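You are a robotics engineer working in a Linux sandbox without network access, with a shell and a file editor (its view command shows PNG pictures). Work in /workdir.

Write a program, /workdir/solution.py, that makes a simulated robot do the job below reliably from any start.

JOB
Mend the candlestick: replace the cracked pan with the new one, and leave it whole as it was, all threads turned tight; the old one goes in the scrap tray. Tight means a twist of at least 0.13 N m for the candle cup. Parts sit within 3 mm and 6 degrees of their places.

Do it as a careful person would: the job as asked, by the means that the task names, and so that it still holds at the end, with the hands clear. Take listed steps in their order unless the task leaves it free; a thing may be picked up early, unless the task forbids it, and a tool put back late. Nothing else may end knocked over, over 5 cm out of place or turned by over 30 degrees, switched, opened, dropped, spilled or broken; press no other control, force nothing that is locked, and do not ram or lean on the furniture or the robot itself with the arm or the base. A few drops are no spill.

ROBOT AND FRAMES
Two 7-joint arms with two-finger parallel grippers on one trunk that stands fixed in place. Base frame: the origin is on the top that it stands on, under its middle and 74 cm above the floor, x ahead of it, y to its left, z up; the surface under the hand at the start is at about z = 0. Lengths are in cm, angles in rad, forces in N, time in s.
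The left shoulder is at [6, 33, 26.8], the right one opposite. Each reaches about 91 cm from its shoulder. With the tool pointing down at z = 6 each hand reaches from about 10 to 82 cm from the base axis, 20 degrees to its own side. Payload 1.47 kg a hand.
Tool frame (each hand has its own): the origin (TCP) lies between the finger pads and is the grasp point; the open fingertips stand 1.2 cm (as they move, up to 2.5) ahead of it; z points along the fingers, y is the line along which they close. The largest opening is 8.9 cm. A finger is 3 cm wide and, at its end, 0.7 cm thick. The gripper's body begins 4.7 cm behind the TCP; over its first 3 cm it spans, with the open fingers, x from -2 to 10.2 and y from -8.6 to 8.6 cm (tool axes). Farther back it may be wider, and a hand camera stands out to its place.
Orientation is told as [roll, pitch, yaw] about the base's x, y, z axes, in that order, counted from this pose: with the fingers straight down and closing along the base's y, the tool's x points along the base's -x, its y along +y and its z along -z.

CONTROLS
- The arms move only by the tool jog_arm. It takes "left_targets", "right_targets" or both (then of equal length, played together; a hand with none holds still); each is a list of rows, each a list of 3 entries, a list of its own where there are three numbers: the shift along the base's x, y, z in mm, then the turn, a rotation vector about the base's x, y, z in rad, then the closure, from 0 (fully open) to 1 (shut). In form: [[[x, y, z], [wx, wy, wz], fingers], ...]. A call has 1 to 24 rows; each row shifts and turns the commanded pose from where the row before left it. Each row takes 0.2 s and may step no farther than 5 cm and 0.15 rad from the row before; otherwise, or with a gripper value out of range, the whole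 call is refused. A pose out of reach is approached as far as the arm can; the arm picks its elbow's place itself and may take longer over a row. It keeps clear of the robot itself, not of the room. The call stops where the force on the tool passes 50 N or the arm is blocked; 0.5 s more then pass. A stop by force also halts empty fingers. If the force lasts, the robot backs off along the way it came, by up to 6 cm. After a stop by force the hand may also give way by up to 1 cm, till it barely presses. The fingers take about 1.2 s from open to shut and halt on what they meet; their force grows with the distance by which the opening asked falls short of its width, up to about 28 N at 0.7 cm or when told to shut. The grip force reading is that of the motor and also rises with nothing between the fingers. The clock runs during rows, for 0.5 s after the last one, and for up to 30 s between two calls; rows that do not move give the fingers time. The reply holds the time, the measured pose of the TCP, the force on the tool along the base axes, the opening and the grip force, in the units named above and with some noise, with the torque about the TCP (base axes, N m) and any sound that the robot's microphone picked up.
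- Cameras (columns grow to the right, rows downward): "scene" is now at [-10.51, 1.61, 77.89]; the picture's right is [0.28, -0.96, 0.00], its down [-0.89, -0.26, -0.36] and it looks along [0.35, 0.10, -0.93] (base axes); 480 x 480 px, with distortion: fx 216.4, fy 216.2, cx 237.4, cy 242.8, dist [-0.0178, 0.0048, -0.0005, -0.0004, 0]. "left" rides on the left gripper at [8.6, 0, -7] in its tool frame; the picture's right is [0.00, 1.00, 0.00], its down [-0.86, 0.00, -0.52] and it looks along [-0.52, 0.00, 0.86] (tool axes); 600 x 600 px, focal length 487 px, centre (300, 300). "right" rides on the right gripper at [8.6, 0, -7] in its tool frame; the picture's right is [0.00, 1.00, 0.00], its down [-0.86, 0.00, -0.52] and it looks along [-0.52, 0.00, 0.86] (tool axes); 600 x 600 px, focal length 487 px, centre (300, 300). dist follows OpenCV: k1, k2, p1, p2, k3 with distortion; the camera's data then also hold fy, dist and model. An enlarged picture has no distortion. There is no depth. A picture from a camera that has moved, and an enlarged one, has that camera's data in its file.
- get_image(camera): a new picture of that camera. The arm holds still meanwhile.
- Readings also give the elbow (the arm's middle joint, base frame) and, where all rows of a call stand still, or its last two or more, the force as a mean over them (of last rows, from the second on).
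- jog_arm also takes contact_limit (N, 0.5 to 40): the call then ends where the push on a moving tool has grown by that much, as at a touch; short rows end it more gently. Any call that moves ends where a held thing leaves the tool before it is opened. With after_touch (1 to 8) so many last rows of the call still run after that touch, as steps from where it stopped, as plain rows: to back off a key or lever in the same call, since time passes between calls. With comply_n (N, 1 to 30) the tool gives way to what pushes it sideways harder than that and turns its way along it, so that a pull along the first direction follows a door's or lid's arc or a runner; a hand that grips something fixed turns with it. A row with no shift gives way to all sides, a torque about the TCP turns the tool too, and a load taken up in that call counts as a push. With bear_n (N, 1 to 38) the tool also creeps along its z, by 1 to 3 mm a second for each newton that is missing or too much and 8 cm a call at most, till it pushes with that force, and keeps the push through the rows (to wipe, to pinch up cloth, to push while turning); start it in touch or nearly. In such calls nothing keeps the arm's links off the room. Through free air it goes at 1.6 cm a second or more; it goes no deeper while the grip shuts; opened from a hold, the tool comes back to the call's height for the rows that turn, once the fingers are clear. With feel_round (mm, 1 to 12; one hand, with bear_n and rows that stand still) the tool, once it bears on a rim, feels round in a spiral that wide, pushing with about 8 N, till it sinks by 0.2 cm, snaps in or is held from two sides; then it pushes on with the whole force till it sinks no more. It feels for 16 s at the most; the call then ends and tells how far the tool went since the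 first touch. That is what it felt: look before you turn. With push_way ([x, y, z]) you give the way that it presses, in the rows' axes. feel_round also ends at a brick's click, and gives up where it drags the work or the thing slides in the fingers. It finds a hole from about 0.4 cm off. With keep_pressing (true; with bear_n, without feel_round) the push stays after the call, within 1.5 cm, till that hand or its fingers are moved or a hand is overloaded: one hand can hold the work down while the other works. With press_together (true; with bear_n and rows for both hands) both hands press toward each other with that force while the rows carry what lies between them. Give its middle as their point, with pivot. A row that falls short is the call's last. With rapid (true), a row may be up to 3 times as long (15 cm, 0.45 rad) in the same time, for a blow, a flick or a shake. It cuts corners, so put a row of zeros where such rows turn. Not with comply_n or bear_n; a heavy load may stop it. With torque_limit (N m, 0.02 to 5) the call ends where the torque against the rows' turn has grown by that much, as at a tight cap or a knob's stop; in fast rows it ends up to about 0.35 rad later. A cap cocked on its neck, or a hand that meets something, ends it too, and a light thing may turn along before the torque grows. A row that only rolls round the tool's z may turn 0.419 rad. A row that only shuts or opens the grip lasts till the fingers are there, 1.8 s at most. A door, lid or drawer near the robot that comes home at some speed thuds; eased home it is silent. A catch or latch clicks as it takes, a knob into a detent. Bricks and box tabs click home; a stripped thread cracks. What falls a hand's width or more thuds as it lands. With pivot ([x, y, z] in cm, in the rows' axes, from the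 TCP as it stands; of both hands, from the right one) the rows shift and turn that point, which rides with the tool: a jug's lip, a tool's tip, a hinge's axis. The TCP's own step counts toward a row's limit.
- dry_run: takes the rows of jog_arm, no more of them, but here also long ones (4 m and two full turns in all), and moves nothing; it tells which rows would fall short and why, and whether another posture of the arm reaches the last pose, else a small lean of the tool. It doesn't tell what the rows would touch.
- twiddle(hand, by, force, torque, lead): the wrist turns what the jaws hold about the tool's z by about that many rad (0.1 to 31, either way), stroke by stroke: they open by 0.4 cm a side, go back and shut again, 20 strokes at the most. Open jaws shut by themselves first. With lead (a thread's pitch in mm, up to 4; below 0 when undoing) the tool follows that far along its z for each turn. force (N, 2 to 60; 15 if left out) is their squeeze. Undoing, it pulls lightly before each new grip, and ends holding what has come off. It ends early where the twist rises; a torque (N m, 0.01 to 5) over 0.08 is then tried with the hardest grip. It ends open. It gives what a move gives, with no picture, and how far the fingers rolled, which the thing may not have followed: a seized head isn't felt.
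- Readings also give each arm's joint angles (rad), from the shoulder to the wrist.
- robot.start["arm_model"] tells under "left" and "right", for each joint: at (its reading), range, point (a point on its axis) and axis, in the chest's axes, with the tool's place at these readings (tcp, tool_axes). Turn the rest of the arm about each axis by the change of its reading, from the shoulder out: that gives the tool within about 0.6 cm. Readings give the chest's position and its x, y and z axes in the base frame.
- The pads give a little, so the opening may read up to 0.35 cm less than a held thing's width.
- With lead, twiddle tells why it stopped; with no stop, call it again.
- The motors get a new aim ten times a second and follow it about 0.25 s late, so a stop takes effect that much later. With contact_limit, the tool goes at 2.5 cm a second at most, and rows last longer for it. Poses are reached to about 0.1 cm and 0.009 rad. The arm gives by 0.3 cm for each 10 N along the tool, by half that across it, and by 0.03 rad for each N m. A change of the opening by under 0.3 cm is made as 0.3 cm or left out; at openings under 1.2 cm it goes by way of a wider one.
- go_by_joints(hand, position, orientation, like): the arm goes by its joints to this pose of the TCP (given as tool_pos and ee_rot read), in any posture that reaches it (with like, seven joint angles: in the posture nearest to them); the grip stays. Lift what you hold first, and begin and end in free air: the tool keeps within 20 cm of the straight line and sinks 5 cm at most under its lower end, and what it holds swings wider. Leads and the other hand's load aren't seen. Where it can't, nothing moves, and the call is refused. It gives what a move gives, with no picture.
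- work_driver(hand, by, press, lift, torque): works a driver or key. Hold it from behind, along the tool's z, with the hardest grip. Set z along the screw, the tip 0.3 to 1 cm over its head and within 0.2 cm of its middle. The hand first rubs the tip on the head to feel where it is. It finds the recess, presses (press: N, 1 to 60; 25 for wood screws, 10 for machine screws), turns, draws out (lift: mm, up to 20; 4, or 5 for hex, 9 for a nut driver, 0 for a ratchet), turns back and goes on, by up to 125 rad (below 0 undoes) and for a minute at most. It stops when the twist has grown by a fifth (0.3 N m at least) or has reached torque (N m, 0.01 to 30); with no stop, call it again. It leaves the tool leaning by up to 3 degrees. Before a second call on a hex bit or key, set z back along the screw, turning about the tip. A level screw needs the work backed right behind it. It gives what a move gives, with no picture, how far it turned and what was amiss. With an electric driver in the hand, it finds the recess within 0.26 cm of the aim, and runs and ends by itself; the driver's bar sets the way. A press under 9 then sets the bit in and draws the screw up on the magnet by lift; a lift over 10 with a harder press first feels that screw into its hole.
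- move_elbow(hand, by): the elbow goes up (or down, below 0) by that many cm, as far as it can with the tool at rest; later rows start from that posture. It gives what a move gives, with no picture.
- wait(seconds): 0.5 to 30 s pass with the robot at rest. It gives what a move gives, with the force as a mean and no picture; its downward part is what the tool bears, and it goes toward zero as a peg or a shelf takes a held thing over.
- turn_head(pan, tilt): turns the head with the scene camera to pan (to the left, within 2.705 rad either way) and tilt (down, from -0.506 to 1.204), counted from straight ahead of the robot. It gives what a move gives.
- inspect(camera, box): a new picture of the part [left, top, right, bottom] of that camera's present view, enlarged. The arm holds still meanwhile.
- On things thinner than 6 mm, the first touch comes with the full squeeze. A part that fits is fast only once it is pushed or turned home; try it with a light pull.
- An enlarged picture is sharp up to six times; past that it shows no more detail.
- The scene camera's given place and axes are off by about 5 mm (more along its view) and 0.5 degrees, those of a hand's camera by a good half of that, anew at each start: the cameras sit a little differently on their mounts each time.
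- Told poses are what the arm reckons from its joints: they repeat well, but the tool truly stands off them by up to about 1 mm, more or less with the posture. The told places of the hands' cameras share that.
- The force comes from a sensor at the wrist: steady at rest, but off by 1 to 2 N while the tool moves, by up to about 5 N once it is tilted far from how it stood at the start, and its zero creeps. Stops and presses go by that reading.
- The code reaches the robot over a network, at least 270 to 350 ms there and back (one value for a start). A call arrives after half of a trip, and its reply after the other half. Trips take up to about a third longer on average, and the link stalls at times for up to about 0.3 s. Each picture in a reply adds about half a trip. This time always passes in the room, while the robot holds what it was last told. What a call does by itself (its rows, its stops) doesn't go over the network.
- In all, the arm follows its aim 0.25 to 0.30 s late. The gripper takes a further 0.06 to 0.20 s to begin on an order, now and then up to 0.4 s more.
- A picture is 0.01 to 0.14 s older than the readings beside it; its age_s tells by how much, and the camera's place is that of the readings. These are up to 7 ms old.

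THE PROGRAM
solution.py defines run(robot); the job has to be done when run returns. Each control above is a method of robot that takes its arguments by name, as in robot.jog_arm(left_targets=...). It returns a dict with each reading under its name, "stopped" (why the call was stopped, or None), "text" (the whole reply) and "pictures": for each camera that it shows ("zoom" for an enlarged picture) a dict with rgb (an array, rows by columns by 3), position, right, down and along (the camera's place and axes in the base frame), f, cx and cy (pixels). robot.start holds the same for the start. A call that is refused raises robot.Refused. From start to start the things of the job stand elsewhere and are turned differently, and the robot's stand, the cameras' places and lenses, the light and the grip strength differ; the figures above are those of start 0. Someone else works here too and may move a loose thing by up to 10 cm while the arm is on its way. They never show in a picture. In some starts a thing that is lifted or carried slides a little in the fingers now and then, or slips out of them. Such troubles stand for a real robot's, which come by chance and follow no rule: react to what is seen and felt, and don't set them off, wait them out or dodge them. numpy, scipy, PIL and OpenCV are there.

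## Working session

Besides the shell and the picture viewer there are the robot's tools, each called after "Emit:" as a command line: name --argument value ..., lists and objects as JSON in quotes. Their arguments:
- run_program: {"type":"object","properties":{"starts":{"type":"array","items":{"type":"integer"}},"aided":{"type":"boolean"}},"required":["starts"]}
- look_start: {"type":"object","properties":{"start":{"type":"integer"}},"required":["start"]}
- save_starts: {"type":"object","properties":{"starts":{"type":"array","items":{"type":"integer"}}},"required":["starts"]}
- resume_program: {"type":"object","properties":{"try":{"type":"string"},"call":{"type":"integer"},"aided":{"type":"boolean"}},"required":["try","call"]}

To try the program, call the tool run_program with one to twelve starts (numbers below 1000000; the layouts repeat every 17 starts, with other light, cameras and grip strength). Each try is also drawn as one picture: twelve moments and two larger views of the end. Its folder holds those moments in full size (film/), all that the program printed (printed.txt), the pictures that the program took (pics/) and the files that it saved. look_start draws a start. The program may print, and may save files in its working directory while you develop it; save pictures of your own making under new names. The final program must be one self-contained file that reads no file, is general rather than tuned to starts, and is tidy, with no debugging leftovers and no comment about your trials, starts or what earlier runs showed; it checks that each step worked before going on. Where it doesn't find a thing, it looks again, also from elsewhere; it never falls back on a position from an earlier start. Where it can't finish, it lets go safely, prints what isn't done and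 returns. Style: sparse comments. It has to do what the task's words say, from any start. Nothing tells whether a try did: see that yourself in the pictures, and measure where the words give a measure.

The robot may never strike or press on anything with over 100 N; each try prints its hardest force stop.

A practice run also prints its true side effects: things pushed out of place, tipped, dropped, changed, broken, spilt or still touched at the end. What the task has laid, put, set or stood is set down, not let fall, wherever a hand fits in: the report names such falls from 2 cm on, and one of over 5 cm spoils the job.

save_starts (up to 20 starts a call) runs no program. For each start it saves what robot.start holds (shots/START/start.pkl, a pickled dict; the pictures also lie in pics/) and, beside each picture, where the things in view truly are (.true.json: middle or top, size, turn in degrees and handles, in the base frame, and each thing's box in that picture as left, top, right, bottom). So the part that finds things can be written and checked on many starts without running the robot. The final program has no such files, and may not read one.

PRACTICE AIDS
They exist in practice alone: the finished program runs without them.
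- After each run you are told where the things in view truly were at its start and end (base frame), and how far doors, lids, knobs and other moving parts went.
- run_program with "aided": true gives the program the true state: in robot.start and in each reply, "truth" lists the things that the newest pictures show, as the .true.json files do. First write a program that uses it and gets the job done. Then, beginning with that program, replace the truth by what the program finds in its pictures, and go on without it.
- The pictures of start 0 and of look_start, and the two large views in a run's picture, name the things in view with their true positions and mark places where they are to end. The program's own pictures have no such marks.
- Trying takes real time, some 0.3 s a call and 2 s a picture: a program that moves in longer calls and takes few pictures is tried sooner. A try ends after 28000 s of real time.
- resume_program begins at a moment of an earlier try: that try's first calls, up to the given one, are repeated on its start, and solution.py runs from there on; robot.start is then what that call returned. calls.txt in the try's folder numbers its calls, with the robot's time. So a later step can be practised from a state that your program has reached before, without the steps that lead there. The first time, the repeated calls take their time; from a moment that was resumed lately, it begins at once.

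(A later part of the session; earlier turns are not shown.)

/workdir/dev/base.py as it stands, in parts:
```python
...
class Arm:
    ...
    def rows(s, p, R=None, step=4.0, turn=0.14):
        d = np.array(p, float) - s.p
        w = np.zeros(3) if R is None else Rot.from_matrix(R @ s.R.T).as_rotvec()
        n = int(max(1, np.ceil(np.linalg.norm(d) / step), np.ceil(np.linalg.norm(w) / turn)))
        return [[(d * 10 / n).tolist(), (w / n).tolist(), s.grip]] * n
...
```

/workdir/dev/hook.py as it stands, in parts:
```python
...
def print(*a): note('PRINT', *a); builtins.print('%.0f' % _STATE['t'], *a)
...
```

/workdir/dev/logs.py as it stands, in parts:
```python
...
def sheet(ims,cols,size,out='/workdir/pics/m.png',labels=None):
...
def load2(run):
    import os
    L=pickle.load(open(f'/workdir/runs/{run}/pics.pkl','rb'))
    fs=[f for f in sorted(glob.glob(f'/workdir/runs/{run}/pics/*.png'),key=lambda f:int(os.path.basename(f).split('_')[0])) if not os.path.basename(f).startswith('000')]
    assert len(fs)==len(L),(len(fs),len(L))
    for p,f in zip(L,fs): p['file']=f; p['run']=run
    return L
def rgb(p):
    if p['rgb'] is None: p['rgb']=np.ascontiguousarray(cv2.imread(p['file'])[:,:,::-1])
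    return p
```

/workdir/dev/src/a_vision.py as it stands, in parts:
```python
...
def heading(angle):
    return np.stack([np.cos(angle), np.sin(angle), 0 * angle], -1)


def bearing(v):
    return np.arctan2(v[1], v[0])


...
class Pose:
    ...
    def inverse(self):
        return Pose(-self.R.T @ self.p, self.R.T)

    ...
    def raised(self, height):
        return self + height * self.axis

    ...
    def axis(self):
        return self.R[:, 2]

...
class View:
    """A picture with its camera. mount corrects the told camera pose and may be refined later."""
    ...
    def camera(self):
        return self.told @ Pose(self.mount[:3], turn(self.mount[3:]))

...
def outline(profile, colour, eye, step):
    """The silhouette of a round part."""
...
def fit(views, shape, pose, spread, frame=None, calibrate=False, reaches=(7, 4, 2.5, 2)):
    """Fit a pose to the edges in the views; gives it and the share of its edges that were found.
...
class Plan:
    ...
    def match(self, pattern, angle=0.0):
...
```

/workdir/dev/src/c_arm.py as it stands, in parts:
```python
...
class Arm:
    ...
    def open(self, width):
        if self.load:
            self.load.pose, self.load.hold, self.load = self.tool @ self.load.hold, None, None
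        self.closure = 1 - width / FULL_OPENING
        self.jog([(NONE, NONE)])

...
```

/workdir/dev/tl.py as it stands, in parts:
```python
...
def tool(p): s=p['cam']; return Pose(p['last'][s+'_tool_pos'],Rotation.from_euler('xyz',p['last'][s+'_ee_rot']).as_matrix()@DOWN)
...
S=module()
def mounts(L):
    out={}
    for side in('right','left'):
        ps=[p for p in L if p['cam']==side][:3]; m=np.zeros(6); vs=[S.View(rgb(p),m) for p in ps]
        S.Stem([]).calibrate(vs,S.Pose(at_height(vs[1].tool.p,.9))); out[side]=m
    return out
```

```bash
cd /workdir; cat > dev/t_held.py <<'EOF'
import sys,re; sys.path[:0]=['dev']
from tl import *
np.set_printoptions(suppress=True,precision=2,linewidth=200)
def meas(v,pose):
    heights = np.arange(3, -4, -0.05)
    face = 0.92 * heading(bearing(pose.inverse()(v.camera.p)) + np.linspace(-0.4, 0.4, 9))
    colours = np.nan_to_num(v.colours(pose(face + heights[:, None, None] * Z)).mean(1))
    change = np.linalg.norm(colours[6:] - colours[:-6], axis=1)
    first = np.argmax(change > 0.28)
    pose = pose.raised(heights[3 + first + np.argmax(change[first:first + 8])])
    R=float(sys.argv[2]); prof=[(0,0),(R-.076,0),(R,.3),(R,9.9),(.86,11),(0,11.1)]
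    top=pose.inverse()(v.tool((0,0,2.6)))[2]
    sh=lambda eye:[r for r in S.outline(prof,S.RED,eye,0.08) if r[0][2]<top+TOP]
    return S.fit([v],sh,pose,[.5,.05,1.5,.01,.15,0],S.Pose(pose((0,0,5.5)),v.tool.R),reaches=(5,4,3,2.5,2))
TOP=float(sys.argv[1]); allr=[]
for r in sorted(glob.glob('runs/017*')):
    r=r.split('/')[1]; L=load2(r); M=mounts(L); rows=[]
    for line in open(f'runs/{r}/log.txt'):
        m=re.match(r'.* p(\d+) held candle \[',line)
        if not m: continue
        p=L[int(m[1])-1]; v=S.View(rgb(p),M[p['cam']]); T=v.tool
        po,q=meas(v,T@S.Pose([0,0,8.4],S.DOWN)); l=T.inverse()@po
        rows.append([*l.p,np.degrees(l.axis[0]),q])
    if '110' in r: print(r,np.array(rows)[:12])
    else: allr+=rows; print(r,np.mean(rows,0),np.std(rows,0))
print(np.mean(allr,0),np.std(allr,0))
EOF
python dev/t_held.py 0 1.0 & python dev/t_held.py -1 0.99 > /tmp/b; wait; cat /tmp/b | tail -15
```

```text
017_start101 [ 0.07 -0.04  8.39 -1.58  0.74] [0.1  0.02 0.14 1.98 0.02]
017_start102 [-0.16  0.03  8.54 -0.05  0.73] [0.51 0.01 0.86 4.33 0.07]
017_start103 [-0.03 -0.    8.46 -0.25  0.72] [0.13 0.06 0.23 1.36 0.04]
017_start104 [-0.02 -0.07  8.51  0.03  0.69] [0.11 0.04 0.17 1.96 0.04]
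017_start105 [-0.04 -0.07  8.4  -1.56  0.74] [0.13 0.02 0.19 2.03 0.05]
017_start106 [-0.    0.03  8.38 -1.39  0.69] [0.06 0.02 0.11 1.23 0.04]
017_start107 [-0.34 -0.04  8.9   0.8   0.59] [0.35 0.01 0.57 2.68 0.13]
017_start108 [ 0.01 -0.01  8.35 -0.87  0.58] [0.03 0.02 0.14 1.14 0.05]
017_start109 [ 0.01  0.    8.29 -1.54  0.69] [0.1  0.03 0.19 1.59 0.07]
017_start110 [[-0.09  0.03  8.55 -1.8   0.67]
 [-0.37 -0.04  8.9   4.94  0.7 ]
 [-0.03  0.04  8.42  1.76  0.62]
 [ 0.18  0.07 10.28 -3.55  0.56]
 [-0.11  0.02 11.19 -0.95  0.69]
 [ 0.34  0.06 10.36 -8.72  0.67]
 [ 0.26  0.05 10.5  -7.56  0.62]
 [ 0.25  0.05 10.53 -7.2   0.63]
 [ 0.23  0.04 10.59 -6.98  0.62]
 [ 0.18  0.05 10.69 -6.92  0.66]
 [ 0.19  0.05 10.68 -7.07  0.65]
 [ 0.19  0.04 10.7  -7.    0.61]]
017_start111 [-0.09  0.    8.51  0.49  0.72] [0.19 0.04 0.31 2.61 0.02]
017_start112 [ 0.12  0.    8.16 -2.8   0.74] [0.03 0.01 0.07 2.59 0.02]
[-0.03 -0.01  8.41 -0.99  0.7 ] [0.23 0.04 0.38 2.49 0.08]
017_start110 [[-0.    0.03  8.42 -1.8   0.75]
 [-0.27 -0.04  8.75  4.88  0.67]
 [-0.18  0.01  8.83 -1.01  0.66]
 [ 0.18  0.06 10.27 -2.29  0.6 ]
 [ 0.04  0.03 10.88 -1.73  0.63]
 [ 0.39  0.05 10.26 -7.95  0.67]
 [ 0.33  0.05 10.37 -7.13  0.67]
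 [ 0.32  0.05 10.36 -6.98  0.63]
 [ 0.32  0.04 10.39 -6.9   0.68]
 [ 0.25  0.05 10.54 -6.6   0.7 ]
 [ 0.27  0.05 10.5  -6.91  0.7 ]
 [ 0.28  0.05 10.5  -7.05  0.61]]
017_start111 [0.01 0.   8.35 0.17 0.75] [0.18 0.04 0.29 2.46 0.02]
017_start112 [ 0.18  0.    8.04 -2.11  0.76] [0.02 0.01 0.08 2.35 0.04]
[ 0.06 -0.01  8.26 -1.22  0.73] [0.23 0.04 0.38 2.46 0.09]
```

```bash
cd /workdir; sed -n '135,149p' runs/017_start106/calls.txt | cut -c1-150; python - <<'EOF'
import sys; sys.path[:0]=['dev']
from logs import *
L=load2('017_start106')
for i in range(46,50): l=L[i]['last']; print(i,L[i]['tag'],l['left_tool_pos'],l['left_force'],l['left_gripper_width'],np.round(L[i]['position'],2))
sheet([rgb(L[i])['rgb'] for i in (47,48,49)],3,500)
EOF
grep -h "^.* cup \[" runs/017_*/log.txt | grep -v "held\|reach\|examine\|holds\|aim" | awk '{print $0}' | sed 's/.*cup \[//; s/\]//' | awk '{print $3}' | sort -n | tail -60 | tr '\n' ' '
```

```text
135 220.3 s jog_arm
136 220.6 s get_image
137 221.9 s jog_arm
138 223.6 s jog_arm
139 226.2 s jog_arm
140 228.9 s jog_arm
141 230.8 s jog_arm
142 233.7 s jog_arm
143 236.0 s jog_arm
144 236.3 s get_image
145 238.9 s jog_arm
146 239.2 s get_image
147 240.7 s jog_arm
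148 241.7 s jog_arm
149 242.1 s get_image
46 134 [37.67, 1.26, 17.75] [0.0, 0.2, 0.0] 4.47 [43.56  7.62 24.76]
47 136 [37.68, 1.21, 17.72] [0.2, 0.2, -0.1] 4.47 [31.36 -4.59 24.74]
48 144 [37.71, 1.22, 18.73] [0.0, 0.2, 0.2] 4.53 [43.6   7.59 25.77]
49 146 [37.66, 1.33, 17.68] [-0.1, 0.2, -0.2] 4.53 [31.3  -4.51 24.68]
12.56 12.56 12.56 12.56 12.57 12.57 12.58 12.58 12.58 12.58 12.59 12.6 12.6 12.6 12.6 12.6 12.6 12.61 12.61 12.62 12.62 12.62 12.62 12.63 12.63 12.63 12.63 12.64 12.64 12.64 12.64 12.64 12.64 12.64 12.64 12.64 12.65 12.65 12.65 12.66 12.66 12.66 12.66 12.66 12.66 12.66 12.66 12.67 12.67 12.68 12.68 12.68 12.69 12.69 12.69 12.7 12.72 12.74 12.75 13.45 
```

View /workdir/pics/m.png

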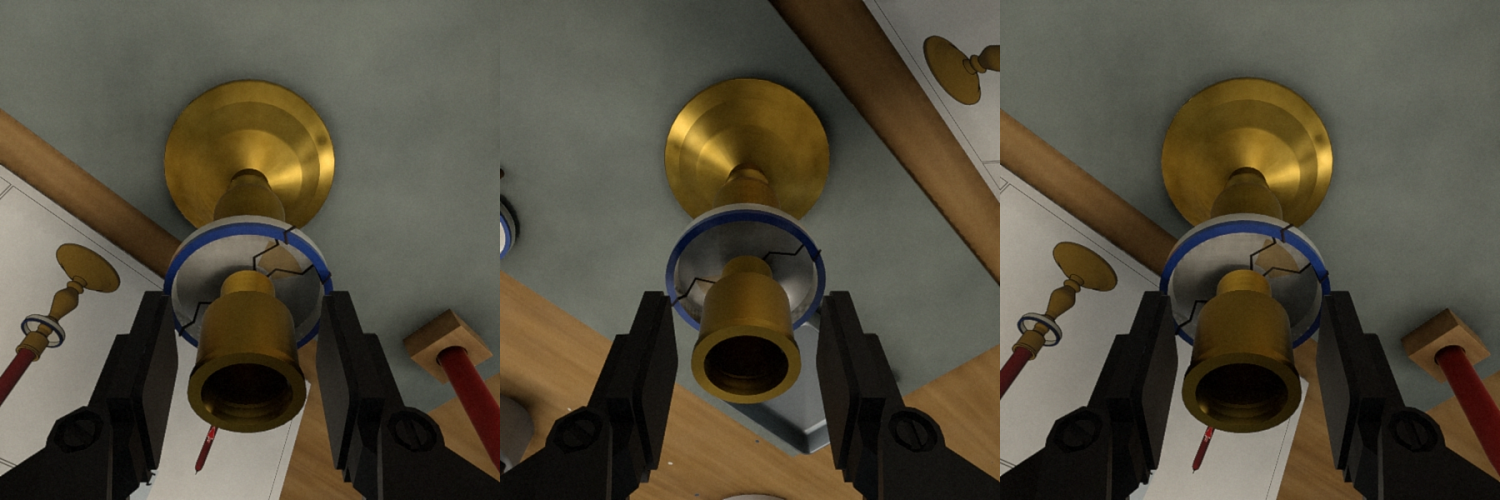

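```bash
cd /workdir; cat > solution.py <<'EOF'
import numpy as np
def run(robot):
    def j(dz,n,g=1.0,**k):
        o=robot.jog_arm(left_targets=[[[0,0,dz*10/n],[0,0,0],g]]*n,**k)
        print(o['time_s'],o['left_tool_pos'],o['left_force'],o['left_gripper_width'],o['stopped'])
        return o
    s=robot.start; z0=s['left_tool_pos'][2]; print(s['left_tool_pos'],s['left_force'],s['stopped'])
    o=j(z0*0+17.78-z0,8)
    o=j(0,1,0.5); o=j(0,1,0.5); o=j(0.01,1,0.5)
    print([t for t in robot.get_image(camera='left')['truth'] if 'cup' in t['name']])
EOF
```

```text
(no output)
```

Emit:
resume_program --try "017_start106" --call 141 --aided true

```text
start 106: the program ran to its end; ended at 239 s after 5 calls; force stops 0; side effects: none; picture: runs/020_start106/film.png
truly, at the start (base frame, cm): candlestick stem middle [37.6, 1.2, 7.6], turned -128.0 degrees; new pan middle [21.3, 11.2, 1.6], turned 78.0 degrees; red candle middle [37.6, 1.2, 21.0], turned -128.0 degrees; candle cup middle [37.6, 1.2, 15.3], turned -128.0 degrees; cracked pan middle [37.6, 1.2, 13.4], turned -128.0 degrees; scrap tray top [27.9, -16.1, 1.3], turned -89.0 degrees; scrap tray middle [27.9, -16.1, 2.2], turned -89.0 degrees; candlestick leaflet middle [57.9, -2.3, 13.3], turned -90.0 degrees; candlestick project board middle [31.7, 2.0, 1.5], turned -89.0 degrees; mirror leaflet middle [62.9, 3.0, 81.3], turned -90.0 degrees
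truly, at the end (base frame, cm): candlestick stem middle [37.6, 1.2, 7.6], turned -128.0 degrees; new pan middle [21.3, 11.2, 1.6], turned 78.0 degrees; red candle middle [37.4, 22.1, 6.8], turned -127.0 degrees; candle cup middle [37.7, 1.2, 15.8], turned -97.0 degrees; cracked pan middle [37.6, 1.2, 13.4], turned -128.0 degrees; scrap tray top [27.9, -16.1, 1.3], turned -89.0 degrees; candlestick project board middle [31.7, 2.0, 1.5], turned -89.0 degrees; candlestick leaflet middle [57.9, -2.3, 13.3], turned -90.0 degrees; scrap tray middle [27.9, -16.1, 2.2], turned -89.0 degrees
[37.65, 1.19, 19.51] [-1.3, 0.2, -0.6] stopped in row 6 (left hand): the force on the tool changed by as much as was asked; the commanded pose now lies on the row's line, as far along as the tool got
233.3 [37.73, 1.16, 18.6] [-6.6, 6.0, 15.7] 2.85 None
236.0 [37.7, 1.2, 18.66] [-0.2, 0.3, 0.1] 4.41 None
237.1 [37.7, 1.2, 18.66] [0.1, 0.0, 0.2] 4.41 None
238.1 [37.63, 1.15, 17.78] [-0.1, -0.2, 0.3] 4.41 None
[{'name': 'candle cup', 'centre': [37.7, 1.2, 15.8], 'size': [3.0, 2.9, 4.4], 'yaw': -97.0, 'tilt': 0, 'foot_top_z': [13.6, 18.0]}]
```

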